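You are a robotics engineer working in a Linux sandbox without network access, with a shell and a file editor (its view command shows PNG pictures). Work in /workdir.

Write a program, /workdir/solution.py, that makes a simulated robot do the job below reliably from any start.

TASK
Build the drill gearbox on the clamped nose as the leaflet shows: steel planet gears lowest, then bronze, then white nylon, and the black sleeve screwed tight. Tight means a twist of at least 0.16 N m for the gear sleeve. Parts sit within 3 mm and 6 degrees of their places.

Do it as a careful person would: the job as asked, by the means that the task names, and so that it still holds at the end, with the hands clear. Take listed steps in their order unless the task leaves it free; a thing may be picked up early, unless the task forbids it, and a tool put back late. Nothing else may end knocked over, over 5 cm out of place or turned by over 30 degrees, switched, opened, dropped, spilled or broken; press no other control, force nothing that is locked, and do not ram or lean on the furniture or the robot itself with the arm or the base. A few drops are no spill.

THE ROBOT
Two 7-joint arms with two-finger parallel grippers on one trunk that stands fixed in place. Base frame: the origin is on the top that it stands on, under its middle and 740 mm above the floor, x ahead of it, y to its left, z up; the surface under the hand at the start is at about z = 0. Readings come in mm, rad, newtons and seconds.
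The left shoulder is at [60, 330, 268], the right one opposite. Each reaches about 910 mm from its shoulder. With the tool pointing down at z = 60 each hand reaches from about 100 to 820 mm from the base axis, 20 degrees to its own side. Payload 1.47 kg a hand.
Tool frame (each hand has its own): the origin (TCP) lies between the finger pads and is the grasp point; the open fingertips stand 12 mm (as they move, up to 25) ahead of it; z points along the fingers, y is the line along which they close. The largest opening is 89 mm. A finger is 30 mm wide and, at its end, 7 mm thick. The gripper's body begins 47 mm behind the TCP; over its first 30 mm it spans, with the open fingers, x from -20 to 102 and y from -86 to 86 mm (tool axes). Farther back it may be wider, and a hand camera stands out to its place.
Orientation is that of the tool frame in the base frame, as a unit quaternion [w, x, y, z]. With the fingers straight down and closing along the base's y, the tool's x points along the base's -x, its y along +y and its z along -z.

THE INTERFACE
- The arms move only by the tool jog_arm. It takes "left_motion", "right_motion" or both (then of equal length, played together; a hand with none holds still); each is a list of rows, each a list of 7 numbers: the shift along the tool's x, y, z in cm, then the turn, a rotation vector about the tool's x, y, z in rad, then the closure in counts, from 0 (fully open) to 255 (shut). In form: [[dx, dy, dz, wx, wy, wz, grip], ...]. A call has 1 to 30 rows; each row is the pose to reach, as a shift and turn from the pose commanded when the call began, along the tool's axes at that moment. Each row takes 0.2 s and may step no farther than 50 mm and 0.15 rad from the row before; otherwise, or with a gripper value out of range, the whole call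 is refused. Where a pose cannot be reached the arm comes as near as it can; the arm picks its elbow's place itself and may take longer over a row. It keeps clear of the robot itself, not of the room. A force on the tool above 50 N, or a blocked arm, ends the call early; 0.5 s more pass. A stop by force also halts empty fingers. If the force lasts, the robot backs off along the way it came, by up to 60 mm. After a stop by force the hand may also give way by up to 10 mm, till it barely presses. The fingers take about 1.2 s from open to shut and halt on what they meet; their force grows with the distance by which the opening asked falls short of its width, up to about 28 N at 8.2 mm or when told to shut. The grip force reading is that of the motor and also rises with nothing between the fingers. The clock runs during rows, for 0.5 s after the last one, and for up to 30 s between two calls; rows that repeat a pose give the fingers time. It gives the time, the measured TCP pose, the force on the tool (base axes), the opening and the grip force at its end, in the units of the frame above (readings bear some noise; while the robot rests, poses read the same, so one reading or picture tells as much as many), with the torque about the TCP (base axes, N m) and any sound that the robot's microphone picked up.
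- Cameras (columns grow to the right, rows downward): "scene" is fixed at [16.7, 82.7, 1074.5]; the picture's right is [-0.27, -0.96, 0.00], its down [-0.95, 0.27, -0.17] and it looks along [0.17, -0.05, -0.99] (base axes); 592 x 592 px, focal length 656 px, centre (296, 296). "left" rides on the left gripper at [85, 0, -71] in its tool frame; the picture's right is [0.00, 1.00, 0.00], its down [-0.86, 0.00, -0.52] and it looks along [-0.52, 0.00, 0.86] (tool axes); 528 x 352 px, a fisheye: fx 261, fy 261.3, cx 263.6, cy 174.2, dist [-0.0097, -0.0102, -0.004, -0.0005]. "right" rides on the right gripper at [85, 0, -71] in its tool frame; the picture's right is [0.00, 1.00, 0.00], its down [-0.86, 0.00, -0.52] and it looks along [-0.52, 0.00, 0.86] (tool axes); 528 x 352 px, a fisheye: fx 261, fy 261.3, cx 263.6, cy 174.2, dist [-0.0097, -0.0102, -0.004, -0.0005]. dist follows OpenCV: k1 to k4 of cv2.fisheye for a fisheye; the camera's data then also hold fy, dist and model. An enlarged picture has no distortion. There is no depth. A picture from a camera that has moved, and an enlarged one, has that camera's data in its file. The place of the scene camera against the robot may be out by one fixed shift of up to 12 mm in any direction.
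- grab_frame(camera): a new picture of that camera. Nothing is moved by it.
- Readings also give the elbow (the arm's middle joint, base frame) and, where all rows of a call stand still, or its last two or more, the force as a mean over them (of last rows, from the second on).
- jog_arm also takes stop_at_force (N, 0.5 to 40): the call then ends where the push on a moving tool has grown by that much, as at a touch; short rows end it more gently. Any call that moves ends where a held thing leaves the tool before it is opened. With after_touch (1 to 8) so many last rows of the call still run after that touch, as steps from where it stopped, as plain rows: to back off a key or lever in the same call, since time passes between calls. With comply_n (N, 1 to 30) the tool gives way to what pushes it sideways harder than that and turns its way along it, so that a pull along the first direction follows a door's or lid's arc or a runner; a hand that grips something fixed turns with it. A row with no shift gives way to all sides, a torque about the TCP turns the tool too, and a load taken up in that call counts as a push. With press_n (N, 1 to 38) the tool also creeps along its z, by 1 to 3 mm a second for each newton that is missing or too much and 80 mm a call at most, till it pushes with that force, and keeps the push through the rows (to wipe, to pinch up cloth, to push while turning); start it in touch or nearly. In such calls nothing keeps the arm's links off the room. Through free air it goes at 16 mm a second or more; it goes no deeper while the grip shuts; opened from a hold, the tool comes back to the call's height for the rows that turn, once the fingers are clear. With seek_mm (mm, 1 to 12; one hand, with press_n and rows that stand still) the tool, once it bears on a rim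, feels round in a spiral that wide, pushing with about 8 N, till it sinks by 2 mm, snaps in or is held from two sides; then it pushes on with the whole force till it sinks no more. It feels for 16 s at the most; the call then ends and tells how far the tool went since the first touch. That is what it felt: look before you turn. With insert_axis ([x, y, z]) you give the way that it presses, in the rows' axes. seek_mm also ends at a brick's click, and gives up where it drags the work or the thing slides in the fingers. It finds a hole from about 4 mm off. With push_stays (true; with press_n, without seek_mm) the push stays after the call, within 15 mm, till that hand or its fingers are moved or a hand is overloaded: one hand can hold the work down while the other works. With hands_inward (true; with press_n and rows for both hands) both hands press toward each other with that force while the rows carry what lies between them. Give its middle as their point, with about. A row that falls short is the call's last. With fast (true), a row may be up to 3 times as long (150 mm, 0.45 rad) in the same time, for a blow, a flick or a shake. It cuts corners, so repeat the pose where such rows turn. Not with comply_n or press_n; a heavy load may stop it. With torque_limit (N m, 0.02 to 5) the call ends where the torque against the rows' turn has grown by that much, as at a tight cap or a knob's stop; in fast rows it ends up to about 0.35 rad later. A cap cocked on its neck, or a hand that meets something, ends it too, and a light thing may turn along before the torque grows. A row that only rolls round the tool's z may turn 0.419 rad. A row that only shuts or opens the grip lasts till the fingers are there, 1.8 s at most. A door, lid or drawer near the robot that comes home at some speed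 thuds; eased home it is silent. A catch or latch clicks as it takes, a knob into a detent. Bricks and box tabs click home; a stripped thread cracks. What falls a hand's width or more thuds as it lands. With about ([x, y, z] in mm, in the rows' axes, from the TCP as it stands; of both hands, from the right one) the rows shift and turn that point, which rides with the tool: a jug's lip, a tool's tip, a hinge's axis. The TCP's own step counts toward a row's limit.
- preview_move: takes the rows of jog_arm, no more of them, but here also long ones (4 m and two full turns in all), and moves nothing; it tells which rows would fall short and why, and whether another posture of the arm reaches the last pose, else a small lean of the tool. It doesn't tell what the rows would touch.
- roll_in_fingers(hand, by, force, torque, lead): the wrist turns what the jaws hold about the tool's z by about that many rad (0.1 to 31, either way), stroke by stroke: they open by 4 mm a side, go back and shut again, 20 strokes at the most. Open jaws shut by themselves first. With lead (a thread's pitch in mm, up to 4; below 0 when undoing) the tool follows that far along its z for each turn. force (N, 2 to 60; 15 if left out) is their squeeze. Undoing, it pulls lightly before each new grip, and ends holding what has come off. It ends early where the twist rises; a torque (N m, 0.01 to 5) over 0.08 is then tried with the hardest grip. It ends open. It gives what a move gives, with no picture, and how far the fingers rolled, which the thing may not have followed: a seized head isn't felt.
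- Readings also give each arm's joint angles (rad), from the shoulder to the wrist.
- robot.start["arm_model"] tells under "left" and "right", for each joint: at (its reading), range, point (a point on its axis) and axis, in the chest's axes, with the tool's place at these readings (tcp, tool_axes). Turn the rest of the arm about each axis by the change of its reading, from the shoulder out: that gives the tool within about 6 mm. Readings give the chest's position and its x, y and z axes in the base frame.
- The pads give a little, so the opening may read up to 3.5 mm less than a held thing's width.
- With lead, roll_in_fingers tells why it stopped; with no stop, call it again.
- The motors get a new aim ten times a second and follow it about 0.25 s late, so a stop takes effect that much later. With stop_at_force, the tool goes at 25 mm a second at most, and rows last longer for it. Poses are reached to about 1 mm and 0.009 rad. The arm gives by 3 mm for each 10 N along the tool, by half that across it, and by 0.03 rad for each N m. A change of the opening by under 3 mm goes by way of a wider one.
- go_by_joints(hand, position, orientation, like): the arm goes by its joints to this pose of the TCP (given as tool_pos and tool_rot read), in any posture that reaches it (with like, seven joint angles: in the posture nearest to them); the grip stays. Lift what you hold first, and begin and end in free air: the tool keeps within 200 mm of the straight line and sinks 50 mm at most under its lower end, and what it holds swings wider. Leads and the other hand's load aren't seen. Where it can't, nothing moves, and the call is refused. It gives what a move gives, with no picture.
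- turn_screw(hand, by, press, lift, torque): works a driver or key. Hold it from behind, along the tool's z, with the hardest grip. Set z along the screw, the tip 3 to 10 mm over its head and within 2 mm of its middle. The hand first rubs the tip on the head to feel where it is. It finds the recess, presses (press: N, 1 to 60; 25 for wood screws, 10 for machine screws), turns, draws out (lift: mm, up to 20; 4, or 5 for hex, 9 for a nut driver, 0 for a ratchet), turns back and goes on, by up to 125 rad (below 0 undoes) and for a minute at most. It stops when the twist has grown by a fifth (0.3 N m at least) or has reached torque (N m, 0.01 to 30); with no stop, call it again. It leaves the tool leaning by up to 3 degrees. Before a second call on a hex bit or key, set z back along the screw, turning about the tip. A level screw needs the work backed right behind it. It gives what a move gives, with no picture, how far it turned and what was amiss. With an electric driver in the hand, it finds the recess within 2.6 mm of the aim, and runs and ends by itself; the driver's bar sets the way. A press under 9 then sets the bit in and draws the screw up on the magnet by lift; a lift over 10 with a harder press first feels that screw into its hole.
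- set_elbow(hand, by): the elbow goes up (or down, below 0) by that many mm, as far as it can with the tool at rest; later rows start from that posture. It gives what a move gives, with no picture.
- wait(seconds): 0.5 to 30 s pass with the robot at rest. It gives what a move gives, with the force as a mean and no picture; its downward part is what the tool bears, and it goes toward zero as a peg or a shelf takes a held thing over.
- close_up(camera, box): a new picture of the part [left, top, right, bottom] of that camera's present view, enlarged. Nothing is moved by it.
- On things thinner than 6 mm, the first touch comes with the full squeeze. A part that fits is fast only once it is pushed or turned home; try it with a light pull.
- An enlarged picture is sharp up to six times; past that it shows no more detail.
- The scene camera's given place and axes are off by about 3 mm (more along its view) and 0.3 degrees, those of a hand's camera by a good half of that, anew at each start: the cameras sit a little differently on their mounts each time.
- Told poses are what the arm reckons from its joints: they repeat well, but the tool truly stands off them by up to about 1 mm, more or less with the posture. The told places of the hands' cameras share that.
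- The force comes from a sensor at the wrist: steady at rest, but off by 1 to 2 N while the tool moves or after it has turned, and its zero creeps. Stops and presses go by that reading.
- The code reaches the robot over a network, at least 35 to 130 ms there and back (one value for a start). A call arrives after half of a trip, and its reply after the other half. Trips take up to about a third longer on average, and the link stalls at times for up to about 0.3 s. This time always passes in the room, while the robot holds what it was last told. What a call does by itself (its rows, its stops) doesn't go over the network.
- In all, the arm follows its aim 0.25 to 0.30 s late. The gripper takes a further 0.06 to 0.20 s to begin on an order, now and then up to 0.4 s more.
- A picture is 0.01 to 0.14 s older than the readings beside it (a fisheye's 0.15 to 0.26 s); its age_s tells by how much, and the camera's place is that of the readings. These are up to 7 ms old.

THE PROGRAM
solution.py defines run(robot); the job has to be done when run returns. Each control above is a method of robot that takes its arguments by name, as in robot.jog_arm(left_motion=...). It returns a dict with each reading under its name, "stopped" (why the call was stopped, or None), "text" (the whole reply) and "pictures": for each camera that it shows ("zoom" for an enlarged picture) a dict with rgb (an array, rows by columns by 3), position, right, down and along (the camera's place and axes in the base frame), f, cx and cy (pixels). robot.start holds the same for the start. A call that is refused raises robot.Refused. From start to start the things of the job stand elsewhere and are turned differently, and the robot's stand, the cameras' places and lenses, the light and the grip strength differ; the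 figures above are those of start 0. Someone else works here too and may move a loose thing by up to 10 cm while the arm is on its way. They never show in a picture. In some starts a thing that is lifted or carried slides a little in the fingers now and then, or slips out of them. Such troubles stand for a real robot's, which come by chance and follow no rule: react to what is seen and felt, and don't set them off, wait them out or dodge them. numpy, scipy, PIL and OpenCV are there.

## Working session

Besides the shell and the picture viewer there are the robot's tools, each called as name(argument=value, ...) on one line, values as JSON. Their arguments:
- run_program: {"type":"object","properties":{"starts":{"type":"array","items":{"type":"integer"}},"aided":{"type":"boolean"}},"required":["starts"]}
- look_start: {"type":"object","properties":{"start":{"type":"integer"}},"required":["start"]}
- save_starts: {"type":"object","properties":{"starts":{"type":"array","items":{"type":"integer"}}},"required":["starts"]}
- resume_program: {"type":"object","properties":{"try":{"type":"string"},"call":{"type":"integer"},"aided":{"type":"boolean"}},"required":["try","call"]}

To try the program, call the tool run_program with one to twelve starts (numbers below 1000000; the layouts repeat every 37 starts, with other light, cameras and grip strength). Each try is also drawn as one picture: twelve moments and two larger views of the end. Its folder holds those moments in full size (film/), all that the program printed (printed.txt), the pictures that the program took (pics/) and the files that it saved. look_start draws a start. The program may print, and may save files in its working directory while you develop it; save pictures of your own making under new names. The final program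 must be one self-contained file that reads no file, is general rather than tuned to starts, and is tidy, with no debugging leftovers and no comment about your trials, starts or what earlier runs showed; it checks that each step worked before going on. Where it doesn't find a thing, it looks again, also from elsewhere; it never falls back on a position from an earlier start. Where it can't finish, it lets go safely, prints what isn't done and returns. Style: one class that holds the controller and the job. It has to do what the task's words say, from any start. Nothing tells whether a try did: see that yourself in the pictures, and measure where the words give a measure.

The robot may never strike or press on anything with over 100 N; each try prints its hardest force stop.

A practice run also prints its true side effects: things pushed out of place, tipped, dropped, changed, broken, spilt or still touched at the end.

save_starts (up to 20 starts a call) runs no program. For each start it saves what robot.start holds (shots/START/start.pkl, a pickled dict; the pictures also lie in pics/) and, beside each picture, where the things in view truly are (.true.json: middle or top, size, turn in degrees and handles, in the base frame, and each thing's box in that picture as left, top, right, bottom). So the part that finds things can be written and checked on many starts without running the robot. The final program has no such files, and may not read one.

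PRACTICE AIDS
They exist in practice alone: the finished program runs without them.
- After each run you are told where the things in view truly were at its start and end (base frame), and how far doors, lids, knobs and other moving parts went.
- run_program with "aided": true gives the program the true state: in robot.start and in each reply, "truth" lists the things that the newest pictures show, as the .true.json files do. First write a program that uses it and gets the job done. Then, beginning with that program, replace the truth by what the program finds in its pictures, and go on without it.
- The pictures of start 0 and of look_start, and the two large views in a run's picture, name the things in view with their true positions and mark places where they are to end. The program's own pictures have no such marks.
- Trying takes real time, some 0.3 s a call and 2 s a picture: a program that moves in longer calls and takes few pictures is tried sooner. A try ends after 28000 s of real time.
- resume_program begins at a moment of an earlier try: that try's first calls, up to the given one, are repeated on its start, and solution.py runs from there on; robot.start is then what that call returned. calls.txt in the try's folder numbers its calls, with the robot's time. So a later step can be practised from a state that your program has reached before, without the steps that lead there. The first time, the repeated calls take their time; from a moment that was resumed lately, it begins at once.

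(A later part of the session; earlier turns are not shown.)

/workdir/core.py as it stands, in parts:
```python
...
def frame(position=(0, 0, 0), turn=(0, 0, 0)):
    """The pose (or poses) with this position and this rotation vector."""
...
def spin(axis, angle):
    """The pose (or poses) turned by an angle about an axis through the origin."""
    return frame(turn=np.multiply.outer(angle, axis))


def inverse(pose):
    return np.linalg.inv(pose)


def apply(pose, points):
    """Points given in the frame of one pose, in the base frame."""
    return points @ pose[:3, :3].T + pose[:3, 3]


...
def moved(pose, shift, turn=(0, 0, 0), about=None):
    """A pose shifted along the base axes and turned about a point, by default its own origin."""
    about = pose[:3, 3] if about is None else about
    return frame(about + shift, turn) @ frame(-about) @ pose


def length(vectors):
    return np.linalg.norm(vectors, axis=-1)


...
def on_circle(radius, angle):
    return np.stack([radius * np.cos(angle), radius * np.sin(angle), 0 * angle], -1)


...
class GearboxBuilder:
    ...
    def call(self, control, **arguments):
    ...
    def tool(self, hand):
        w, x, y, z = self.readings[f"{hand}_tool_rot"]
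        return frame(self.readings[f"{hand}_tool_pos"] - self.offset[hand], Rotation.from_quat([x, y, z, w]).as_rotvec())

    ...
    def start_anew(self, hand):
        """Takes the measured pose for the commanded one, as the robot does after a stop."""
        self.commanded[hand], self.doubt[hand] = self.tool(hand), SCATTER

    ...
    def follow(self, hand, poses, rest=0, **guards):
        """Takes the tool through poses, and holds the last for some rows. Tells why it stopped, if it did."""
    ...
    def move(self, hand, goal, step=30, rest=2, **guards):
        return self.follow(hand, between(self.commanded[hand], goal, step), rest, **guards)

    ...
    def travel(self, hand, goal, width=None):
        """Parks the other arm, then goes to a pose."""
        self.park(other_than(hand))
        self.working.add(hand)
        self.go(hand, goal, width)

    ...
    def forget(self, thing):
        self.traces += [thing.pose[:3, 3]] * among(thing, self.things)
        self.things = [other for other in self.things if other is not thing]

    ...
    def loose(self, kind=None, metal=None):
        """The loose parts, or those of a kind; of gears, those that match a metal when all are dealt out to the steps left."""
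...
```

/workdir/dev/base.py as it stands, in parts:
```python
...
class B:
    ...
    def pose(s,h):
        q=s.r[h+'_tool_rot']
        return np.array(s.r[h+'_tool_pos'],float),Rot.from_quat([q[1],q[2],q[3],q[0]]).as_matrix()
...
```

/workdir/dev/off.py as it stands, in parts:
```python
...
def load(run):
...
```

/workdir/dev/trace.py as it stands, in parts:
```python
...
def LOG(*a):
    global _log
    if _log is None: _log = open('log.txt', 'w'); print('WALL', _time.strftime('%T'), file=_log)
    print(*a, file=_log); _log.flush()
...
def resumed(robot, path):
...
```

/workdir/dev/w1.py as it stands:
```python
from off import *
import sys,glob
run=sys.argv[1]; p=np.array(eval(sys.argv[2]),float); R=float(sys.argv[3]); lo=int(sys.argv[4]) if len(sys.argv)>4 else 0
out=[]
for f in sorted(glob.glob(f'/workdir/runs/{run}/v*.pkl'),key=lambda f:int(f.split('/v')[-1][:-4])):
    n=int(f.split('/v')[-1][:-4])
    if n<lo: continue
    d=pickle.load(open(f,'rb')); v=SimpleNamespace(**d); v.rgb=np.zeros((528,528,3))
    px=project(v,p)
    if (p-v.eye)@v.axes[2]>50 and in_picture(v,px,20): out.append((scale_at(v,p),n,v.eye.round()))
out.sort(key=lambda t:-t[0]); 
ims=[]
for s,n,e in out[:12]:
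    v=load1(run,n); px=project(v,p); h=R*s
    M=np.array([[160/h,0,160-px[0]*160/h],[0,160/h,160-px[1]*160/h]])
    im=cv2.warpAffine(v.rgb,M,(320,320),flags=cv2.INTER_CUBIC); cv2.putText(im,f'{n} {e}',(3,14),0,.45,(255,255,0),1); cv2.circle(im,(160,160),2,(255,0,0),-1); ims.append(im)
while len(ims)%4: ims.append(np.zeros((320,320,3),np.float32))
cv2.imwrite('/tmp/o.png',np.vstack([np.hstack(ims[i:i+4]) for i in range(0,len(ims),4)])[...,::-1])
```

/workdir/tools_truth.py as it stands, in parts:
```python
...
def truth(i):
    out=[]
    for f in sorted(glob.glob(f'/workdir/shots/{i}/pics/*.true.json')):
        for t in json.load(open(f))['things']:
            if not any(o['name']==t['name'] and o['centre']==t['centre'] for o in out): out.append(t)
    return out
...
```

View /tmp/o.png

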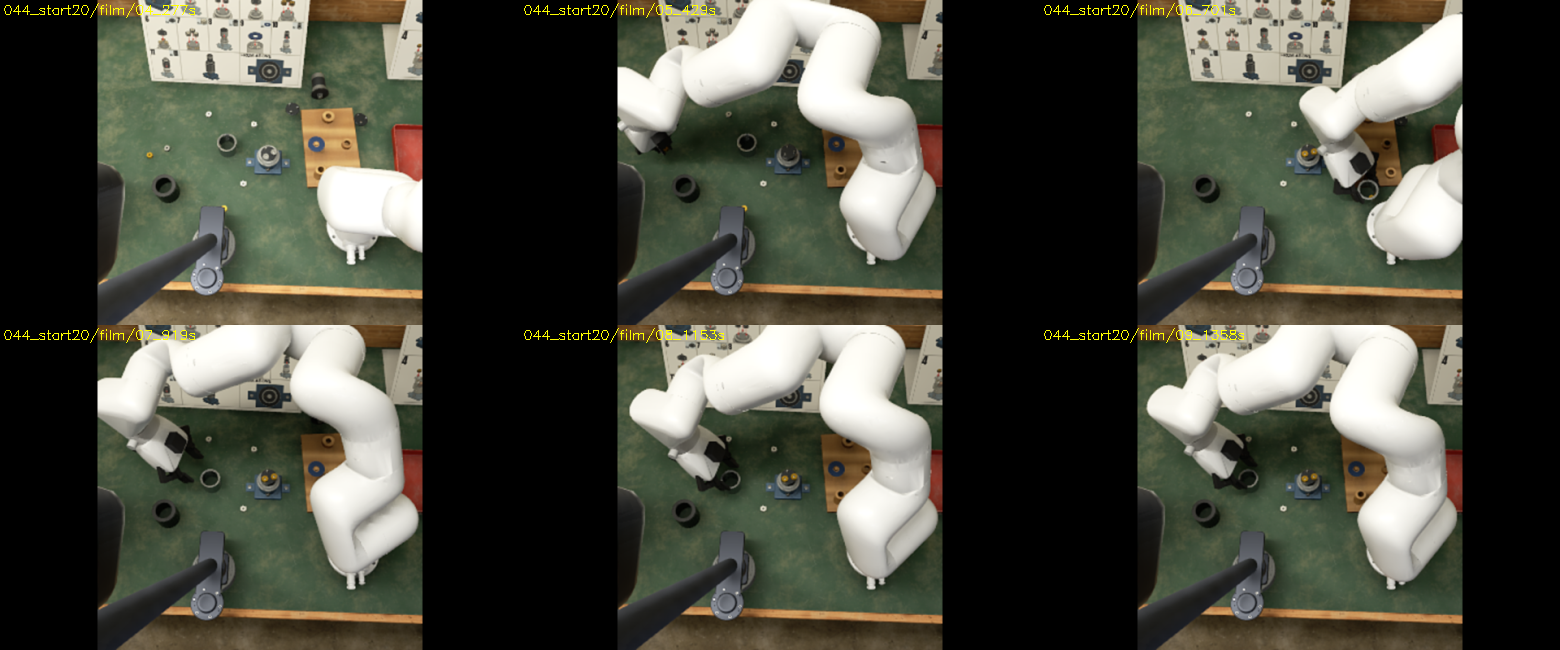

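```bash
cd /workdir && for r in 14 10 16 28; do echo "== $r"; f=runs/044_start$r/log.txt; for n in $(grep -n "^insert ring release 1.5" $f | cut -d: -f1 | sed -n '1p;$p' | uniq); do sed -n "$((n-7)),$((n+4))p" $f | grep -v " prev " | cut -c1-260; echo; done; done
```

```text
== 14
  #299 jog_ r n7 1.4s [312.8 -118.9 102.2|tilt 30.0 yaw -15] F [-0.1, -0.2, -1.9] Tz -0.02 w 48.6 27.8 q3 0.27 q6 1.14 ['stops so far: 4, the hardest at 76 N']
  #301 jog_ r n23 3.4s [90.1 -228.0 89.7|tilt 29.7 yaw 72] F [1.2, 2.4, -0.7] Tz -0.01 w 48.6 27.3 q3 0.54 q6 1.32 ['stops so far: 4, the hardest at 76 N']
held ring [6.9 -0.5 40.8|tilt 149.1 yaw -20] 0.94
sight gear [78.2 -254.5 -0.0|tilt 0.0 yaw 8] 0.85
  #303 jog_ r n2 0.8s [89.7 -227.8 81.8|tilt 30.3 yaw 72] F [0.8, 4.0, 0.5] Tz -0.06 w 48.6 27.3 q3 0.56 q6 1.29 ['stops so far: 4, the hardest at 76 N']
  #304 jog_ r n15 2.5s [90.1 -228.3 45.9|tilt 27.7 yaw 71] F [-0.3, 0.3, -1.7] Tz -0.02 w 48.6 27.3 q3 0.60 q6 1.08 ['stops so far: 4, the hardest at 76 N', 'stopped in row 15 : TOUCH']
insert ring release 1.5 height 7.36 [6.9 -0.5 40.8|tilt 149.1 yaw -20]
  #305 jog_ r n8 1.5s [89.3 -228.7 89.0|tilt 27.9 yaw 71] F [0.3, 3.4, -3.2] Tz -0.02 w 48.6 27.4 q3 0.53 q6 1.32 ['stops so far: 4, the hardest at 76 N']
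held ring [6.6 -0.3 40.7|tilt 150.5 yaw -20] 0.93
sight gear [80.1 -250.4 -0.0|tilt 0.0 yaw 9] 0.92
  #307 jog_ r n2 0.8s [90.8 -226.5 81.6|tilt 27.5 yaw 71] F [0.1, 0.0, -1.4] Tz -0.01 w 48.6 27.5 q3 0.54 q6 1.28 ['stops so far: 4, the hardest at 76 N']

  #352 jog_ r n30 4.9s [76.6 -193.9 126.6|tilt 27.4 yaw 70] F [0.3, -0.5, -2.3] Tz -0.05 w 48.6 27.2 q3 -1.08 q6 1.70 ['stops so far: 4, the hardest at 76 N']
  #353 jog_ r n11 1.9s [82.3 -221.7 89.8|tilt 30.0 yaw 79] F [0.3, -0.5, -2.0] Tz -0.03 w 48.6 26.8 q3 -1.21 q6 1.70 ['stops so far: 4, the hardest at 76 N']
held ring [13.0 -0.2 40.2|tilt 149.2 yaw -87] 0.94
sight gear [84.1 -240.2 -0.0|tilt 0.0 yaw 11] 0.89
  #355 jog_ r n2 0.7s [82.2 -223.6 83.6|tilt 30.7 yaw 79] F [0.2, -0.6, -1.9] Tz -0.03 w 48.6 27.5 q3 -1.24 q6 1.68 ['stops so far: 4, the hardest at 76 N']
  #356 jog_ r n15 2.5s [82.5 -224.2 42.4|tilt 30.7 yaw 79] F [0.3, -0.2, -1.4] Tz -0.02 w 48.6 27.7 q3 -1.44 q6 1.56 ['stops so far: 4, the hardest at 76 N']
insert ring release 1.5 height 1.24 [13.0 -0.2 40.2|tilt 149.2 yaw -87]
  #357 jog_ r n10 2.4s [71.6 -183.2 42.0|tilt 30.7 yaw 79] F [-0.1, 0.0, -1.7] Tz -0.01 w 48.6 27.8 q3 -1.51 q6 1.50 ['stops so far: 4, the hardest at 76 N']
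  #358 jog_ r n8 1.4s [72.3 -186.1 72.0|tilt 30.7 yaw 79] F [0.1, -0.2, -1.8] Tz -0.01 w 48.6 27.4 q3 -1.37 q6 1.58 ['stops so far: 4, the hardest at 76 N']
  #360 jog_ r n29 4.7s [344.2 42.8 71.0|tilt 30.8 yaw -86] F [-0.3, 0.7, -1.3] Tz -0.03 w 48.6 27.2 q3 -1.96 q6 0.12 ['stops so far: 4, the hardest at 76 N']

== 10
  #335 jog_ l n7 1.6s [351.9 170.8 103.0|tilt 29.9 yaw -165] F [0.1, 0.0, -1.9] Tz 0.0 w 48.4 27.5 q3 0.31 q6 0.38 
  #337 jog_ l n26 4.4s [100.2 222.6 89.7|tilt 29.9 yaw -65] F [-2.1, 0.9, -1.1] Tz -0.12 w 48.4 27.6 q3 0.67 q6 1.34 
held ring [7.7 0.3 41.1|tilt 149.1 yaw -169] 0.91
sight gear [88.9 242.4 -0.0|tilt 0.0 yaw 9] 0.92
  #339 jog_ l n2 0.8s [99.0 221.9 81.9|tilt 31.0 yaw -65] F [-2.1, 0.7, -1.1] Tz -0.14 w 48.4 28.1 q3 0.70 q6 1.30 
  #340 jog_ l n15 2.5s [99.2 222.2 40.7|tilt 31.0 yaw -65] F [0.2, 0.2, -1.6] Tz 0.03 w 48.4 27.7 q3 0.78 q6 1.07 
insert ring release 1.5 height 1.48 [7.7 0.3 41.1|tilt 149.1 yaw -169]
  #341 jog_ l n14 3.3s [52.3 175.4 40.4|tilt 31.0 yaw -65] F [-0.4, 0.1, -0.4] Tz -0.02 w 48.4 28.2 q3 0.91 q6 1.05 
  #342 jog_ l n8 1.7s [54.8 177.1 70.3|tilt 31.0 yaw -65] F [-0.1, -0.1, -1.6] Tz -0.04 w 48.4 27.8 q3 0.83 q6 1.22 
  #344 jog_ l n18 3.0s [357.4 133.7 69.1|tilt 30.9 yaw -50] F [-0.4, -0.1, -1.6] Tz -0.04 w 48.4 27.6 q3 0.44 q6 1.25 

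== 16
  #450 jog_ l n6 1.5s [368.1 155.2 106.0|tilt 0.3 yaw -30] F [-0.1, 0.0, -1.6] Tz -0.01 w 48.4 26.8 q3 0.46 q6 0.70 
  #452 jog_ l n19 3.3s [59.4 -65.7 96.7|tilt 0.1 yaw -80] F [-0.2, -0.1, -1.9] Tz 0.0 w 48.4 26.4 q3 1.07 q6 0.67 
held ring [-6.6 0.2 46.0|tilt 179.4 yaw -37] 0.68
sight gear [57.1 -47.6 -0.6|tilt 0.0 yaw 0] 0.00
  #454 jog_ l n2 0.9s [59.2 -65.9 88.3|tilt 0.5 yaw -80] F [0.1, -0.1, -1.1] Tz -0.01 w 48.4 26.9 q3 1.08 q6 0.66 
  #455 jog_ l n15 2.8s [59.5 -66.0 47.2|tilt 0.5 yaw -80] F [0.1, 0.0, -1.8] Tz 0.01 w 48.4 26.6 q3 0.96 q6 0.55 
insert ring release 1.5 height 1.24 [-6.6 0.2 46.0|tilt 179.4 yaw -37]
  #456 jog_ l n9 2.4s [85.1 -91.1 47.6|tilt 0.5 yaw -80] F [0.2, 0.2, -2.0] Tz 0.0 w 48.4 26.8 q3 0.92 q6 0.60 
  #457 jog_ l n8 1.8s [82.7 -89.7 77.6|tilt 0.8 yaw -80] F [0.0, 0.0, -1.4] Tz 0.0 w 48.4 26.8 q3 1.02 q6 0.67 
  #459 jog_ l n19 3.5s [289.8 105.2 76.1|tilt 0.4 yaw -22] F [0.3, -0.1, -1.7] Tz 0.0 w 48.4 26.9 q3 0.73 q6 0.62 

== 28
  #369 jog_ r n6 1.4s [231.1 215.7 107.2|tilt 0.2 yaw -15] F [-0.8, -0.1, -0.9] Tz 0.0 w 48.5 27.3 q3 -0.00 q6 0.90 
  #371 jog_ r n22 3.6s [43.9 77.9 96.2|tilt 0.1 yaw 62] F [-0.7, 0.0, -1.2] Tz 0.01 w 48.5 27.4 q3 0.28 q6 0.68 
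held ring [-3.8 -2.0 45.6|tilt 179.6 yaw -16] 0.67
sight gear [39.9 67.2 -0.0|tilt 0.0 yaw 1] 0.07
  #373 jog_ r n2 0.8s [44.7 75.0 88.0|tilt 0.1 yaw 62] F [-0.6, -0.1, -1.3] Tz 0.01 w 48.5 27.5 q3 0.28 q6 0.66 
  #374 jog_ r n15 2.5s [44.6 75.3 47.2|tilt 0.1 yaw 62] F [0.3, -0.4, -1.7] Tz -0.01 w 48.5 27.5 q3 0.28 q6 0.53 
insert ring release 1.5 height 1.68 [-3.8 -2.0 45.6|tilt 179.6 yaw -16]
  #375 jog_ r n9 2.4s [63.4 106.5 46.9|tilt 0.1 yaw 62] F [0.1, 0.0, -1.9] Tz 0.0 w 48.5 27.2 q3 0.19 q6 0.56 
  #376 jog_ r n8 1.6s [61.4 103.1 76.9|tilt 0.6 yaw 62] F [-0.3, 0.3, -1.8] Tz 0.0 w 48.5 27.3 q3 0.21 q6 0.65 
  #378 jog_ r n14 2.5s [356.3 48.4 75.4|tilt 0.5 yaw 29] F [-0.6, 0.0, -1.6] Tz 0.0 w 48.5 27.8 q3 -0.10 q6 0.70 
```

```bash
cd /workdir && cat tools_truth.py | head -30; python3 - <<'E'
import json,glob,numpy as np
R={'gear':7.2,'spindle':19,'carrier':19,'ring':24.6,'washer':22,'motor':24.6,'sleeve':28.8}
rows=[]
for i in range(37):
    seen={}
    for c in ('scene','left','right'):
        d=json.load(open(f'shots/{i}/pics/000_{c}.true.json'))
        for t in (d if isinstance(d,list) else d.get('things',[])):
            p=[v for k,v in t.items() if k.startswith(('middle','top'))][0]
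            seen[tuple(np.round(p))]=(t['name'],np.array(p,float))
    for n,p in seen.values():
        r=[v for k,v in R.items() if k in n]
        r=R['ring'] if 'ring' in n else R['sleeve'] if 'sleeve' in n else r[0]
        for nm,c in (('L',(60,330)),('R',(60,-330)),('M',(0,0))):
            d=p[:2]-c; g=np.hypot(*d)-r
            if g<(100 if nm!='M' else 80): rows.append((nm,round(np.degrees(np.arctan2(d[1],d[0]))),round(g,1),i,n,p.round(1)))
for r in sorted(rows,key=lambda r:r[:2]): print(*r)
E
```

```text
import json,glob,numpy as np
def truth(i):
    out=[]
    for f in sorted(glob.glob(f'/workdir/shots/{i}/pics/*.true.json')):
        for t in json.load(open(f))['things']:
            if not any(o['name']==t['name'] and o['centre']==t['centre'] for o in out): out.append(t)
    return out
if __name__=='__main__':
  for i in range(37):
    T=truth(i)
    print('==',i,len(T))
    for t in T:
        if 'planet gear' in t['name'] and t['tilt']==0 and t['centre'][2]==5: continue
        print('   ',t['name'],t['centre'],'yaw',t['yaw'],'tilt',t['tilt'],t['foot_top_z'],[k for k in t if k not in('name','centre','size','yaw','tilt','foot_top_z','box')] or '')Traceback (most recent call last):
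  File "<stdin>", line 9, in <module>
IndexError: list index out of range
```

```bash
cd /workdir && python3 - <<'E'
import numpy as np
from tools_truth import truth
R={'spindle':19,'carrier':19,'ring':24.6,'washer':22,'motor':24.6,'sleeve':28.8,'planet gear':7.0}
rows=[]
for i in range(37):
    for t in truth(i):
        n=t['name'];p=np.array(t['centre'],float)
        r=[v for k,v in R.items() if k in n]
        if not r: continue
        for nm,c in (('L',(60,330)),('R',(60,-330)),('M',(0,0))):
            d=p[:2]-c; g=np.hypot(*d)-r[0]
            if g<(100 if nm!='M' else 85): rows.append((nm,round(np.degrees(np.arctan2(d[1],d[0]))),round(g,1),i,n,p.round(1)))
for r in sorted(rows,key=lambda r:r[:2]): print(*r)
E
```

```text
L -75 79.0 6 ring gear [ 87. 230.  22.]
L -72 84.7 10 steel planet gear [ 89. 243.   5.]
L -63 91.8 19 nylon planet gear [105. 242.   5.]
L -24 87.0 27 bronze planet gear [146. 292.   5.]
M -38 67.0 16 nylon planet gear [ 58. -46.   5.]
M -26 70.8 22 steel planet gear [ 70. -34.   5.]
M -24 77.6 23 bronze planet gear [ 77. -35.   5.]
M -5 84.8 18 drill motor [109.  -9.  38.]
M 7 84.3 27 ring gear [108.  14.  22.]
M 8 83.9 22 steel planet gear [90. 13.  5.]
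M 11 73.6 26 steel planet gear [79. 16.  5.]
M 60 67.8 28 bronze planet gear [37. 65.  5.]
M 123 77.6 17 bronze planet gear [-46.  71.   5.]
R -65 83.9 14 planet carrier [ 104. -423.   11.]
R 13 99.9 22 output spindle [ 176. -304.   27.]
R 35 78.4 20 bronze planet gear [ 130. -281.    5.]
R 50 93.1 30 steel planet gear [ 124. -253.    5.]
R 51 86.3 23 output spindle [ 126. -248.   27.]
R 66 79.9 29 planet carrier [ 101. -240.   11.]
R 77 70.1 14 bronze planet gear [  78. -255.    5.]
```

```bash
cd /workdir && grep -n "DUMP" runs/044_start20/log.txt | tail -2; grep "#30[5-9]\|#31[01]" runs/044_start20/log.txt | cut -c1-250; cat > dev/x1.py <<'E'
import pickle,numpy as np
from core import *
d=pickle.load(open('/workdir/runs/044_start20/s07.pkl','rb'))
for t in d['things']: print(t.kind,t.pose[:3,3].round(0), apply(t.pose,np.array([-80,0,0.])).round(0) if t.kind=='block' else '')
E
./py x1.py; cat build.sh; sed -n 1,117p src/1_geometry.py | grep -A1 "^def " | grep -v "^--" | cut -c1-170
```

```text
305:DUMP s06 274
334:DUMP s07 295
  #305 jog_ r n9 0.9s [250.6 -1.4 39.6|tilt 29.6 yaw 120] F [0.2, 0.3, 0.1] Tz -0.03 w 57.6 0.1 q3 -0.08 q6 0.97 
  #306 jog_ r n1 1.1s [250.4 -1.6 39.8|tilt 29.6 yaw 120] F [0.2, 0.1, -0.4] Tz -0.01 w 48.5 24.3 q3 -0.08 q6 0.97 
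  #307 jog_ r n7 1.6s [234.6 24.3 103.4|tilt 29.6 yaw 120] F [0.3, 0.2, -1.9] Tz -0.04 w 48.5 23.7 q3 -0.04 q6 1.17 
  #308 prev r n18 0.6s [234.6 24.3 103.4|tilt 29.6 yaw 120] F [0.3, 0.2, -1.9] Tz -0.04 w 48.5 23.7 q3 -0.04 q6 1.17 ['ok']
  #309 jog_ r n21 3.4s [145.3 -257.6 92.6|tilt 29.1 yaw 42] F [5.4, 7.9, 2.5] Tz -0.12 w 48.5 23.7 q3 -0.31 q6 1.29 
  #310 jog_ r n3 1.0s [144.9 -257.6 92.3|tilt 28.8 yaw 42] F [7.8, 7.8, 3.3] Tz -0.02 w 48.5 24.2 q3 -0.30 q6 1.29 
  #311 jog_ r n3 1.0s [151.9 -250.7 106.6|tilt 29.7 yaw 42] F [1.6, 0.8, -1.9] Tz -0.04 w 48.5 23.8 q3 -0.30 q6 1.34 
leaflet [452.   4.   0.] 
tray [ 244. -496.    0.] 
nose [ 221. -121.    0.] 
clamp [ 221. -120.    0.] 
block [ 269. -244.    0.] [ 189. -250.    0.]
sleeve [135. 128.   0.] 
ring [259. -15.   0.] 
carrier [ 351. -364.    1.] 
gear [162. -61.   0.] 
gear [356.  43.   0.] 
gear [ 132. -283.    0.] 
gear [330. -81.   0.] 
motor [ 408. -257.   26.] 
washer [ 269. -244.   27.] 
spindle [ 221. -121.   23.] 
gear [ 221. -134.   67.] 
gear [ 209. -114.   67.] 
gear [ 232. -114.   67.] 
carrier [ 221. -121.   67.] 
gear [ 211. -111.   80.] 
gear [ 218. -134.   80.] 
#!/bin/bash
cd /workdir; cat src/[0-9]*.py > core.py; cat core.py ${1:+dev/trace.py} $1 > solution.py; python3 -c "import ast;ast.parse(open('solution.py').read())"; wc -l solution.py
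def frame(position=(0, 0, 0), turn=(0, 0, 0)):
    """The pose (or poses) with this position and this rotation vector."""
def spin(axis, angle):
    """The pose (or poses) turned by an angle about an axis through the origin."""
def inverse(pose):
    return np.linalg.inv(pose)
def apply(pose, points):
    """Points given in the frame of one pose, in the base frame."""
def turn_of(pose):
    """The rotation vector of a pose (or poses)."""
def moved(pose, shift, turn=(0, 0, 0), about=None):
    """A pose shifted along the base axes and turned about a point, by default its own origin."""
def length(vectors):
    return np.linalg.norm(vectors, axis=-1)
def unit(vectors):
    return vectors / np.maximum(length(vectors), 1e-9)[..., None]
def wrap(angle):
    return (angle + np.pi) % (2 * np.pi) - np.pi
def tilt_of(pose):
    """The angle between a pose's z axis and the vertical."""
def leaning(pose, other):
    """The shortest turn that takes one pose's z axis to another's."""
def alike(pose, other, shift, turn):
    """Whether two poses differ by less than a shift and a turn."""
def lowest(poses, points):
    """The height of the lowest of some points that ride on a pose (or on each of some poses)."""
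def among(thing, things):
    return any(thing is other for other in things)
def compass(count):
    """Evenly spaced angles round the circle."""
def on_circle(radius, angle):
    return np.stack([radius * np.cos(angle), radius * np.sin(angle), 0 * angle], -1)
def between(start, end, step=40, swing=0.13):
    """Poses on the straight way from one pose to another, without the first."""
```

```bash
cd /workdir && cat > dev/p1.py <<'E'


def run(robot):
    b = resumed(robot, '044_start20/s07'); h = 'right'; b.order[h] = 255; b.start_anew(h)
    ring = b.loose('ring')[0]; b.forget(ring); b.load[h] = ring; b.working = {h}
    T0 = b.tool(h); c = apply(T0, np.array([12.2, 0.5, 38.8])); ring.in_hand = inverse(T0) @ frame(c)
    axis = b.arms[h].points[0] * [1, 1, 0]
    yaw0 = np.arctan2(T0[1, 0], T0[0, 0])
    def at(deg, r, z):
        a = np.radians(deg)
        R = moved(T0, [0, 0, 0], Z * (a - yaw0), c)
        return moved(R, axis + on_circle(r, np.array(a)) + Z * z - c)
    for z, degs in ((60, (40, 20, 0, 55, 70, 85, 100, 115)), (12, (115, 100, 85, 70, 55))):
        for deg in degs:
            try:
                now = (b.tool(h) @ ring.in_hand)[:3, 3] - axis
                d0 = np.degrees(np.arctan2(now[1], now[0]))
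                way = [at(d, 122, zz) for d, zz in zip(np.linspace(d0, deg, 14), np.linspace(now[2], z, 14))]
                b.move(h, way[0], step=10, rest=0); b.follow(h, way[1:], 3)
                F0 = np.array(b.readings[h + '_wrist_force']); M0 = np.array(b.readings[h + '_wrist_torque'])
                s = b.move(h, at(deg, 80, z), step=2.5, rest=1, stop_at_force=4)
                p = (b.tool(h) @ ring.in_hand)[:3, 3] - axis
                LOG('PROBE', deg, z, 'wall %.1f' % (length(p[:2]) - 24.65), 'z %.1f' % p[2], (s or '')[:40], np.array(b.readings[h + '_wrist_force']) - F0)
                b.move(h, at(deg, 122, z), step=10)
            except Setback as e:
                LOG('ERR', e)
E
./build.sh dev/p1.py
```

```text
2012 solution.py
```

resume_program(try="044_start20", call=311)

```text
start 20: the program ran to its end; ended at 679 s after 53 calls; force stops 0; side effects: gb steel1 is still touched; gb ring is still touched; picture: runs/045_start20/film.png
truly, at the start (base frame, mm): output spindle middle [139.0, -197.0, 27.0], turned -111.0 degrees; steel planet gear middle [108.0, -171.0, 5.0], turned 108.0 degrees; steel planet gear middle [301.0, -129.0, 5.0], turned -160.0 degrees; steel planet gear middle [332.0, 105.0, 5.0], turned -174.0 degrees; planet carrier middle [375.0, -182.0, 11.0], turned 159.0 degrees; bronze planet gear middle [230.0, 188.0, 5.0], turned 167.0 degrees; bronze planet gear middle [94.0, -15.0, 5.0], turned 25.0 degrees; bronze planet gear middle [130.0, -281.0, 5.0], turned 96.0 degrees; planet carrier middle [349.0, -364.0, 11.0], turned 166.0 degrees; nylon planet gear middle [328.0, -80.0, 5.0], turned -8.0 degrees; nylon planet gear middle [160.0, -59.0, 5.0], turned -49.0 degrees; nylon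 planet gear middle [354.0, 44.0, 5.0], turned -113.0 degrees; ring gear middle [257.0, -14.0, 22.0], turned -119.0 degrees; thrust washer middle [266.0, -243.0, 27.0], turned 94.0 degrees; drill motor middle [442.0, -253.0, 21.0], turned 102.0 degrees; gear sleeve middle [133.0, 128.0, 29.0], turned -64.0 degrees
truly, at the end (base frame, mm): output spindle middle [220.0, -120.0, 49.0], turned -89.0 degrees; steel planet gear middle [209.0, -114.0, 72.0], turned 17.0 degrees; steel planet gear middle [221.0, -133.0, 72.0], turned -173.0 degrees; steel planet gear middle [232.0, -113.0, 72.0], turned 30.0 degrees; planet carrier middle [222.0, -120.0, 78.0], turned 136.0 degrees; bronze planet gear middle [213.0, -111.0, 85.0], turned 73.0 degrees; bronze planet gear middle [219.0, -133.0, 85.0], turned 107.0 degrees; bronze planet gear middle [130.0, -281.0, 5.0], turned 96.0 degrees; planet carrier middle [349.0, -364.0, 11.0], turned 166.0 degrees; nylon planet gear middle [328.0, -80.0, 5.0], turned -8.0 degrees; nylon planet gear middle [160.0, -59.0, 5.0], turned -49.0 degrees; nylon planet gear middle [354.0, 44.0, 5.0], turned -113.0 degrees; ring gear middle [127.0, -231.0, 33.0], turned -178.0 degrees; thrust washer middle [266.0, -243.0, 27.0], turned 94.0 degrees; drill motor middle [442.0, -253.0, 21.0], turned 102.0 degrees; gear sleeve middle [133.0, 128.0, 29.0], turned -64.0 degrees
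```

```bash
cd /workdir; ./build.sh dev/full.py; grep "PROBE\|ERR" runs/045_start20/log.txt | cut -c1-200; grep -v PROBE runs/045_start20/log.txt | sed -n '1,12p' | cut -c1-220
```

```text
1986 solution.py
PROBE 40 60 wall 78.7 z 60.9 stopped in row 10 (right hand): the forc [-0.9  0.8  0.5]
PROBE 20 60 wall 82.5 z 60.1 stopped in row 9 (right hand): the force [0.8 1.  0.4]
PROBE 0 60 wall 83.7 z 60.6 stopped in row 8 (right hand): the force [1.2 1.1 0.3]
PROBE 55 60 wall 75.0 z 60.3 stopped in row 12 (right hand): the forc [0.5 1.1 0.4]
PROBE 70 60 wall 71.3 z 60.4 stopped in row 13 (right hand): the forc [0.5 1.6 0.9]
PROBE 85 60 wall 67.0 z 60.8 stopped in row 15 (right hand): the forc [-0.5  2.1  0.6]
PROBE 100 60 wall 70.5 z 60.0 stopped in row 14 (right hand): the forc [-1.3  2.8  0.1]
PROBE 115 60 wall 77.8 z 60.5 stopped in row 11 (right hand): the forc [-1.5  0.5  0. ]
PROBE 115 12 wall 78.1 z 12.1 stopped in row 11 (right hand): the forc [-0.8  0.6  0.6]
PROBE 100 12 wall 70.2 z 12.3 stopped in row 14 (right hand): the forc [-1.3  0.5  0.5]
PROBE 85 12 wall 67.2 z 12.4 stopped in row 15 (right hand): the forc [0.6 0.4 0. ]
PROBE 70 12 wall 71.5 z 12.6 stopped in row 13 (right hand): the forc [0.4 0.7 0.6]
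PROBE 55 12 wall 95.3 z 12.1 stopped in row 3 (right hand): the force [ 17.  -12.   -1.4]
WALL 09:29:24
  #1 jog_ r n1 0.6s [159.8 -244.3 107.2|tilt 29.8 yaw 41] F [1.4, 0.8, -2.0] Tz -0.03 w 48.5 23.9 q3 -0.31 q6 1.32 
  #2 jog_ r n16 2.5s [159.7 -245.5 99.7|tilt 29.6 yaw 40] F [1.6, 0.8, -1.6] Tz -0.04 w 48.5 23.3 q3 -0.31 q6 1.29 
  #3 jog_ r n18 2.0s [145.5 -257.6 100.7|tilt 29.6 yaw 40] F [0.7, 1.6, -1.1] Tz -0.03 w 48.5 23.0 q3 -0.30 q6 1.33 ['stopped in row 10 : TOUCH']
  #4 jog_ r n4 1.0s [159.6 -245.8 99.3|tilt 29.6 yaw 40] F [-0.1, -0.1, -1.9] Tz 0.0 w 48.5 23.3 q3 -0.31 q6 1.29 
  #5 jog_ r n1 0.6s [159.6 -245.8 99.4|tilt 29.6 yaw 40] F [-0.2, -0.1, -1.6] Tz 0.0 w 48.5 23.5 q3 -0.31 q6 1.29 
  #6 jog_ r n16 2.6s [183.3 -284.6 100.1|tilt 29.6 yaw 20] F [0.2, 0.1, -1.4] Tz 0.0 w 48.5 23.6 q3 -0.43 q6 1.30 
  #7 jog_ r n18 1.8s [168.7 -289.8 99.9|tilt 29.6 yaw 20] F [1.0, 1.1, -1.0] Tz -0.07 w 48.5 23.7 q3 -0.42 q6 1.33 ['stopped in row 9 : TOUCH']
  #8 jog_ r n4 0.9s [182.2 -284.9 99.6|tilt 29.6 yaw 20] F [-0.3, -0.2, -2.0] Tz -0.01 w 48.5 23.7 q3 -0.43 q6 1.30 
  #9 jog_ r n1 0.8s [182.2 -284.9 99.7|tilt 29.6 yaw 20] F [-0.3, -0.2, -2.0] Tz -0.01 w 48.5 23.1 q3 -0.43 q6 1.30 
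  #10 jog_ r n16 2.5s [190.6 -329.5 100.1|tilt 29.7 yaw -0] F [0.2, -0.2, -1.9] Tz -0.02 w 48.5 23.2 q3 -0.55 q6 1.32 
  #11 jog_ r n18 1.6s [177.2 -329.3 100.4|tilt 29.7 yaw -0] F [1.4, 0.9, -1.6] Tz 0.03 w 48.5 23.5 q3 -0.53 q6 1.34 ['stopped in row 8 : TOUCH']
```

```bash
cd /workdir; cat > dev/p1.py <<'E'


def run(robot):
    b = resumed(robot, '044_start20/s07')
    O = np.array([78., -330, 0])
    for h in ('left', 'right'):
        b.travel(h, frame([230, -170, 200]) @ spin(Z, 0.9) @ spin(X, np.pi), 19)
        for deg in (43, 90, 10):
            out = []
            for lam in (5, 10, 13, 16, 20, 25, 30):
                a, l = np.radians(deg), np.radians(lam)
                def tool(d, up=0):
                    R = spin(Z, a) @ spin(Y, l) @ spin(X, np.pi)
                    corner = apply(R, np.array([-15, 0, 25.3]))
                    return moved(R, O + on_circle(66 + d, np.array(a)) + Z * (0.9 + 30 * np.sin(l) + up) - corner)
                ds = [70, 60, 50, 44, 38, 33, 28, 24, 20, 17, 14, 12, 10, 8, 7, 6, 5, 4, 3, 2, 1, 0, -1, -2, -3]
                way = [tool(90, 80)] + [tool(d) for d in ds]
                text = b.call('preview_move', **{h + '_motion': b.rows(h, way)})['text']
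                m = re.findall(r"row (\d+): ([^;]*); short by ([\d.]+) mm and ([\d.]+) rad", text)
                out.append((lam, [(([99] + ds)[int(r) - 1], s, t) for r, w, s, t in m[:2]], m and m[0][1][-14:]))
            LOG('PROBE', h, deg); [LOG('PROBE   ', o) for o in out]
E
./build.sh dev/p1.py
```

```text
2007 solution.py
```

resume_program(try="044_start20", call=295)

```text
start 20: the program ran to its end; ended at 501 s after 53 calls; force stops 0; side effects: none; picture: runs/046_start20/film.png
truly, at the start (base frame, mm): output spindle middle [139.0, -197.0, 27.0], turned -111.0 degrees; steel planet gear middle [108.0, -171.0, 5.0], turned 108.0 degrees; steel planet gear middle [301.0, -129.0, 5.0], turned -160.0 degrees; steel planet gear middle [332.0, 105.0, 5.0], turned -174.0 degrees; planet carrier middle [375.0, -182.0, 11.0], turned 159.0 degrees; bronze planet gear middle [230.0, 188.0, 5.0], turned 167.0 degrees; bronze planet gear middle [94.0, -15.0, 5.0], turned 25.0 degrees; bronze planet gear middle [130.0, -281.0, 5.0], turned 96.0 degrees; planet carrier middle [349.0, -364.0, 11.0], turned 166.0 degrees; nylon planet gear middle [328.0, -80.0, 5.0], turned -8.0 degrees; nylon planet gear middle [160.0, -59.0, 5.0], turned -49.0 degrees; nylon planet gear middle [354.0, 44.0, 5.0], turned -113.0 degrees; ring gear middle [257.0, -14.0, 22.0], turned -119.0 degrees; thrust washer middle [266.0, -243.0, 27.0], turned 94.0 degrees; drill motor middle [442.0, -253.0, 21.0], turned 102.0 degrees; gear sleeve middle [133.0, 128.0, 29.0], turned -64.0 degrees
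truly, at the end (base frame, mm): output spindle middle [220.0, -120.0, 49.0], turned -89.0 degrees; steel planet gear middle [208.0, -114.0, 71.0], turned 11.0 degrees; steel planet gear middle [220.0, -133.0, 71.0], turned -173.0 degrees; steel planet gear middle [231.0, -114.0, 71.0], turned 31.0 degrees; planet carrier middle [220.0, -121.0, 78.0], turned 137.0 degrees; bronze planet gear middle [210.0, -111.0, 84.0], turned 75.0 degrees; bronze planet gear middle [217.0, -133.0, 84.0], turned 108.0 degrees; bronze planet gear middle [130.0, -281.0, 5.0], turned 96.0 degrees; planet carrier middle [349.0, -364.0, 11.0], turned 166.0 degrees; nylon planet gear middle [328.0, -80.0, 5.0], turned -8.0 degrees; nylon planet gear middle [160.0, -59.0, 5.0], turned -49.0 degrees; nylon planet gear middle [354.0, 44.0, 5.0], turned -113.0 degrees; ring gear middle [257.0, -14.0, 22.0], turned -119.0 degrees; thrust washer middle [266.0, -243.0, 27.0], turned 94.0 degrees; drill motor middle [442.0, -253.0, 21.0], turned 102.0 degrees; gear sleeve middle [133.0, 128.0, 29.0], turned -64.0 degrees
```

```bash
cd /workdir && ./build.sh dev/full.py; grep "PROBE\|ERR" runs/046_start20/log.txt | cut -c1-200; tail -3 runs/046_start20/printed.txt
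```

```text
1986 solution.py
PROBE left 43
PROBE    (5, [(17, '3.0', '0.0')], "e robot's body")
PROBE    (10, [(7, '3.0', '0.0')], "e robot's body")
PROBE    (13, [(1, '3.0', '0.0')], "e robot's body")
PROBE    (16, [], [])
PROBE    (20, [], [])
PROBE    (25, [], [])
PROBE    (30, [], [])
PROBE left 90
PROBE    (5, [(60, '4.0', '0.0')], ' the other arm')
PROBE    (10, [(38, '4.0', '0.0')], ' the other arm')
PROBE    (13, [(24, '5.0', '0.0')], ' the other arm')
PROBE    (16, [(12, '5.0', '0.0')], ' the other arm')
PROBE    (20, [], [])
PROBE    (25, [], [])
PROBE    (30, [], [])
PROBE left 10
PROBE    (5, [(17, '3.0', '0.0')], "e robot's body")
PROBE    (10, [(7, '4.0', '0.0')], "e robot's body")
PROBE    (13, [(1, '3.0', '0.0')], "e robot's body")
PROBE    (16, [], [])
PROBE    (20, [], [])
PROBE    (25, [], [])
PROBE    (30, [], [])
PROBE right 43
PROBE    (5, [(50, '10.0', '0.0')], ' the shoulder)')
PROBE    (10, [(28, '5.0', '0.0')], "e robot's body")
PROBE    (13, [(10, '4.0', '0.0')], ' the shoulder)')
PROBE    (16, [], [])
PROBE    (20, [], [])
PROBE    (25, [], [])
PROBE    (30, [], [])
PROBE right 90
PROBE    (5, [(60, '10.0', '0.0')], ' the shoulder)')
PROBE    (10, [(50, '4.0', '0.0')], "e robot's body")
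PROBE    (13, [(28, '7.0', '0.0')], "e robot's body")
PROBE    (16, [(14, '3.0', '0.0')], "e robot's body")
PROBE    (20, [], [])
PROBE    (25, [], [])
PROBE    (30, [], [])
PROBE right 10
PROBE    (5, [(50, '10.0', '0.0')], "e robot's body")
PROBE    (10, [(24, '4.0', '0.0')], "e robot's body")
PROBE    (13, [(6, '4.0', '0.0')], ' the shoulder)')
PROBE    (16, [], [])
PROBE    (20, [], [])
PROBE    (25, [], [])
PROBE    (30, [], [])
```

```bash
cd /workdir && f=runs/044_start16/log.txt; n=$(grep -n "^insert ring release 1.5" $f | cut -d: -f1 | head -1); sed -n "$((n+3)),$((n+70))p" $f | grep -v " prev " | cut -c1-170 | grep -v "^  #" | head -40; ./py w1.py 044_start16 "(100,-55,5)" 50 456 2>/dev/null
```

```text
plan gear [75.3 -75.7 0.0|tilt 0.0 yaw 0] 3.9s ('left', 'cost 1.07', '[75.2 -75.5 29.4|tilt 15.0 yaw -45]', 23.0)
GONE gear [75.3 -75.7 0.0|tilt 0.0 yaw 0] 466
SETBACK the gear isn't where it was
CONFIRM gear [111.2 -51.3 6.5|tilt 90.4 yaw 168] 0.63 487
FOUND gear [111.5 -50.2 6.7|tilt 89.1 yaw 141] 0.90 0.77 495
MISSING [] total 757 mount [2.59 0.85 1.3 ] [-0.64  1.6  -0.61] offset [0.79 0.07 0.  ]
plan gear [111.5 -50.2 6.7|tilt 89.1 yaw 141] 0.2s None
plan gear [111.5 -50.2 6.7|tilt 89.1 yaw 141] 0.2s None
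plan gear [111.5 -50.2 6.7|tilt 89.1 yaw 141] 0.3s None
CONFIRM gear [111.3 -51.0 6.5|tilt 89.7 yaw 161] 0.71 498
FOUND gear [111.1 -51.1 6.4|tilt 90.0 yaw 164] 0.65 0.65 501
MISSING [] total 767 mount [2.59 0.85 1.3 ] [-0.64  1.6  -0.61] offset [0.79 0.07 0.  ]
SETBACK the gear can't be reached
plan gear [111.1 -51.1 6.4|tilt 90.0 yaw 164] 0.2s None
plan gear [111.1 -51.1 6.4|tilt 90.0 yaw 164] 0.1s None
plan gear [111.1 -51.1 6.4|tilt 90.0 yaw 164] 0.2s None
FOUND gear [111.5 -50.6 6.5|tilt 89.5 yaw 160] 0.83 0.77 504
MISSING [] total 772 mount [2.59 0.85 1.3 ] [-0.64  1.6  -0.61] offset [0.79 0.07 0.  ]
SETBACK the gear can't be reached
plan gear [111.5 -50.6 6.5|tilt 89.5 yaw 160] 0.2s None
plan gear [111.5 -50.6 6.5|tilt 89.5 yaw 160] 0.2s None
plan gear [111.5 -50.6 6.5|tilt 89.5 yaw 160] 0.2s None
CONFIRM gear [114.1 -41.9 6.7|tilt 89.7 yaw -17] 0.62 509
FOUND gear [111.3 -50.4 6.5|tilt 90.3 yaw 167] 0.76 0.65 512
MISSING [] total 785 mount [2.59 0.85 1.3 ] [-0.64  1.6  -0.61] offset [0.79 0.07 0.  ]
SETBACK the gear can't be reached
plan gear [111.3 -50.4 6.5|tilt 90.3 yaw 167] 0.3s None
```

```bash
cd /workdir && f=runs/044_start10/log.txt; n=$(grep -n "no free way" $f | cut -d: -f1 | head -1); sed -n "$((n-14)),$((n+8))p" $f | cut -c1-250; grep DUMP $f | tail -1
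```

```text
  #339 jog_ l n2 0.8s [99.0 221.9 81.9|tilt 31.0 yaw -65] F [-2.1, 0.7, -1.1] Tz -0.14 w 48.4 28.1 q3 0.70 q6 1.30 
  #340 jog_ l n15 2.5s [99.2 222.2 40.7|tilt 31.0 yaw -65] F [0.2, 0.2, -1.6] Tz 0.03 w 48.4 27.7 q3 0.78 q6 1.07 
insert ring release 1.5 height 1.48 [7.7 0.3 41.1|tilt 149.1 yaw -169]
  #341 jog_ l n14 3.3s [52.3 175.4 40.4|tilt 31.0 yaw -65] F [-0.4, 0.1, -0.4] Tz -0.02 w 48.4 28.2 q3 0.91 q6 1.05 
  #342 jog_ l n8 1.7s [54.8 177.1 70.3|tilt 31.0 yaw -65] F [-0.1, -0.1, -1.6] Tz -0.04 w 48.4 27.8 q3 0.83 q6 1.22 
  #343 prev l n15 0.6s [54.8 177.1 70.3|tilt 31.0 yaw -65] F [-0.1, -0.1, -1.6] Tz -0.04 w 48.4 27.8 q3 0.83 q6 1.22 ['ok']
  #344 jog_ l n18 3.0s [357.4 133.7 69.1|tilt 30.9 yaw -50] F [-0.4, -0.1, -1.6] Tz -0.04 w 48.4 27.6 q3 0.44 q6 1.25 
  #345 jog_ l n12 2.2s [358.4 133.2 40.1|tilt 30.9 yaw -50] F [-0.3, 0.2, -0.1] Tz -0.01 w 48.4 27.8 q3 0.43 q6 1.18 ['stopped in row 12 : TOUCH']
  #346 jog_ l n1 0.7s [358.4 133.2 40.0|tilt 30.9 yaw -50] F [0.0, -0.1, 0.3] Tz -0.01 w 50.8 0.1 q3 0.43 q6 1.18 
  #347 jog_ l n1 0.6s [358.4 133.2 40.0|tilt 30.9 yaw -50] F [0.2, 0.0, 0.1] Tz 0.0 w 54.8 0.1 q3 0.43 q6 1.18 
  #348 jog_ l n6 0.7s [359.3 133.1 75.2|tilt 30.9 yaw -50] F [0.1, 0.1, 0.1] Tz 0.01 w 54.8 0.0 q3 0.44 q6 1.26 
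plan gear [54.7 197.2 0.0|tilt 0.0 yaw 0] 1.1s ('right', 'cost 1.70', '[54.8 197.4 29.4|tilt 15.0 yaw -120]', 23.0)
  #349 prev l n20 0.5s [359.3 133.1 75.2|tilt 30.9 yaw -50] F [0.1, 0.1, 0.1] Tz 0.01 w 54.8 0.0 q3 0.44 q6 1.26 ['ok']
  #350 jog_ l n23 2.0s [286.7 646.6 328.5|tilt 0.0 yaw 54] F [-0.9, 0.1, 1.1] Tz 0.0 w 54.8 0.0 q3 -0.34 q6 1.39 
SETBACK there is no free way for the hand
plan gear [54.7 197.2 0.0|tilt 0.0 yaw 0] 0.5s ('right', 'cost 1.73', '[55.4 196.6 31.4|tilt 30.0 yaw -45]', 23.0)
  #351 prev r n17 0.8s [286.8 -646.7 328.0|tilt 0.2 yaw -54] F [2.5, -1.2, 0.3] Tz 0.0 w 88.8 0.1 q3 -0.67 q6 1.41 ['ok']
  #352 jog_ r n30 2.7s [132.7 157.5 123.6|tilt 29.6 yaw -43] F [3.1, -1.9, -0.2] Tz 0.09 w 23.6 0.1 q3 0.46 q6 0.53 
  #353 jog_ r n6 0.7s [64.9 181.6 75.3|tilt 30.0 yaw -45] F [3.3, -1.8, 0.1] Tz 0.09 w 23.6 0.0 q3 0.47 q6 0.36 
  #354 jog_ r n3 0.5s [68.1 182.6 76.2|tilt 30.0 yaw -45] F [3.3, -1.9, -0.2] Tz 0.08 w 23.6 0.0 q3 0.46 q6 0.37 
  #356 prev r n1 1.2s [68.1 182.6 76.2|tilt 30.0 yaw -45] F [3.3, -1.9, -0.2] Tz 0.08 w 23.6 0.0 q3 0.46 q6 0.37 ['ok']
  #357 jog_ r n4 0.6s [67.9 182.7 64.0|tilt 30.0 yaw -45] F [3.0, -1.9, 0.1] Tz 0.06 w 23.6 0.0 q3 0.47 q6 0.34 
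refit gear [54.7 197.2 0.0|tilt 0.0 yaw 0] -> [54.6 199.6 0.1|tilt 0.2 yaw 14] 0.94
DUMP s09 474
```

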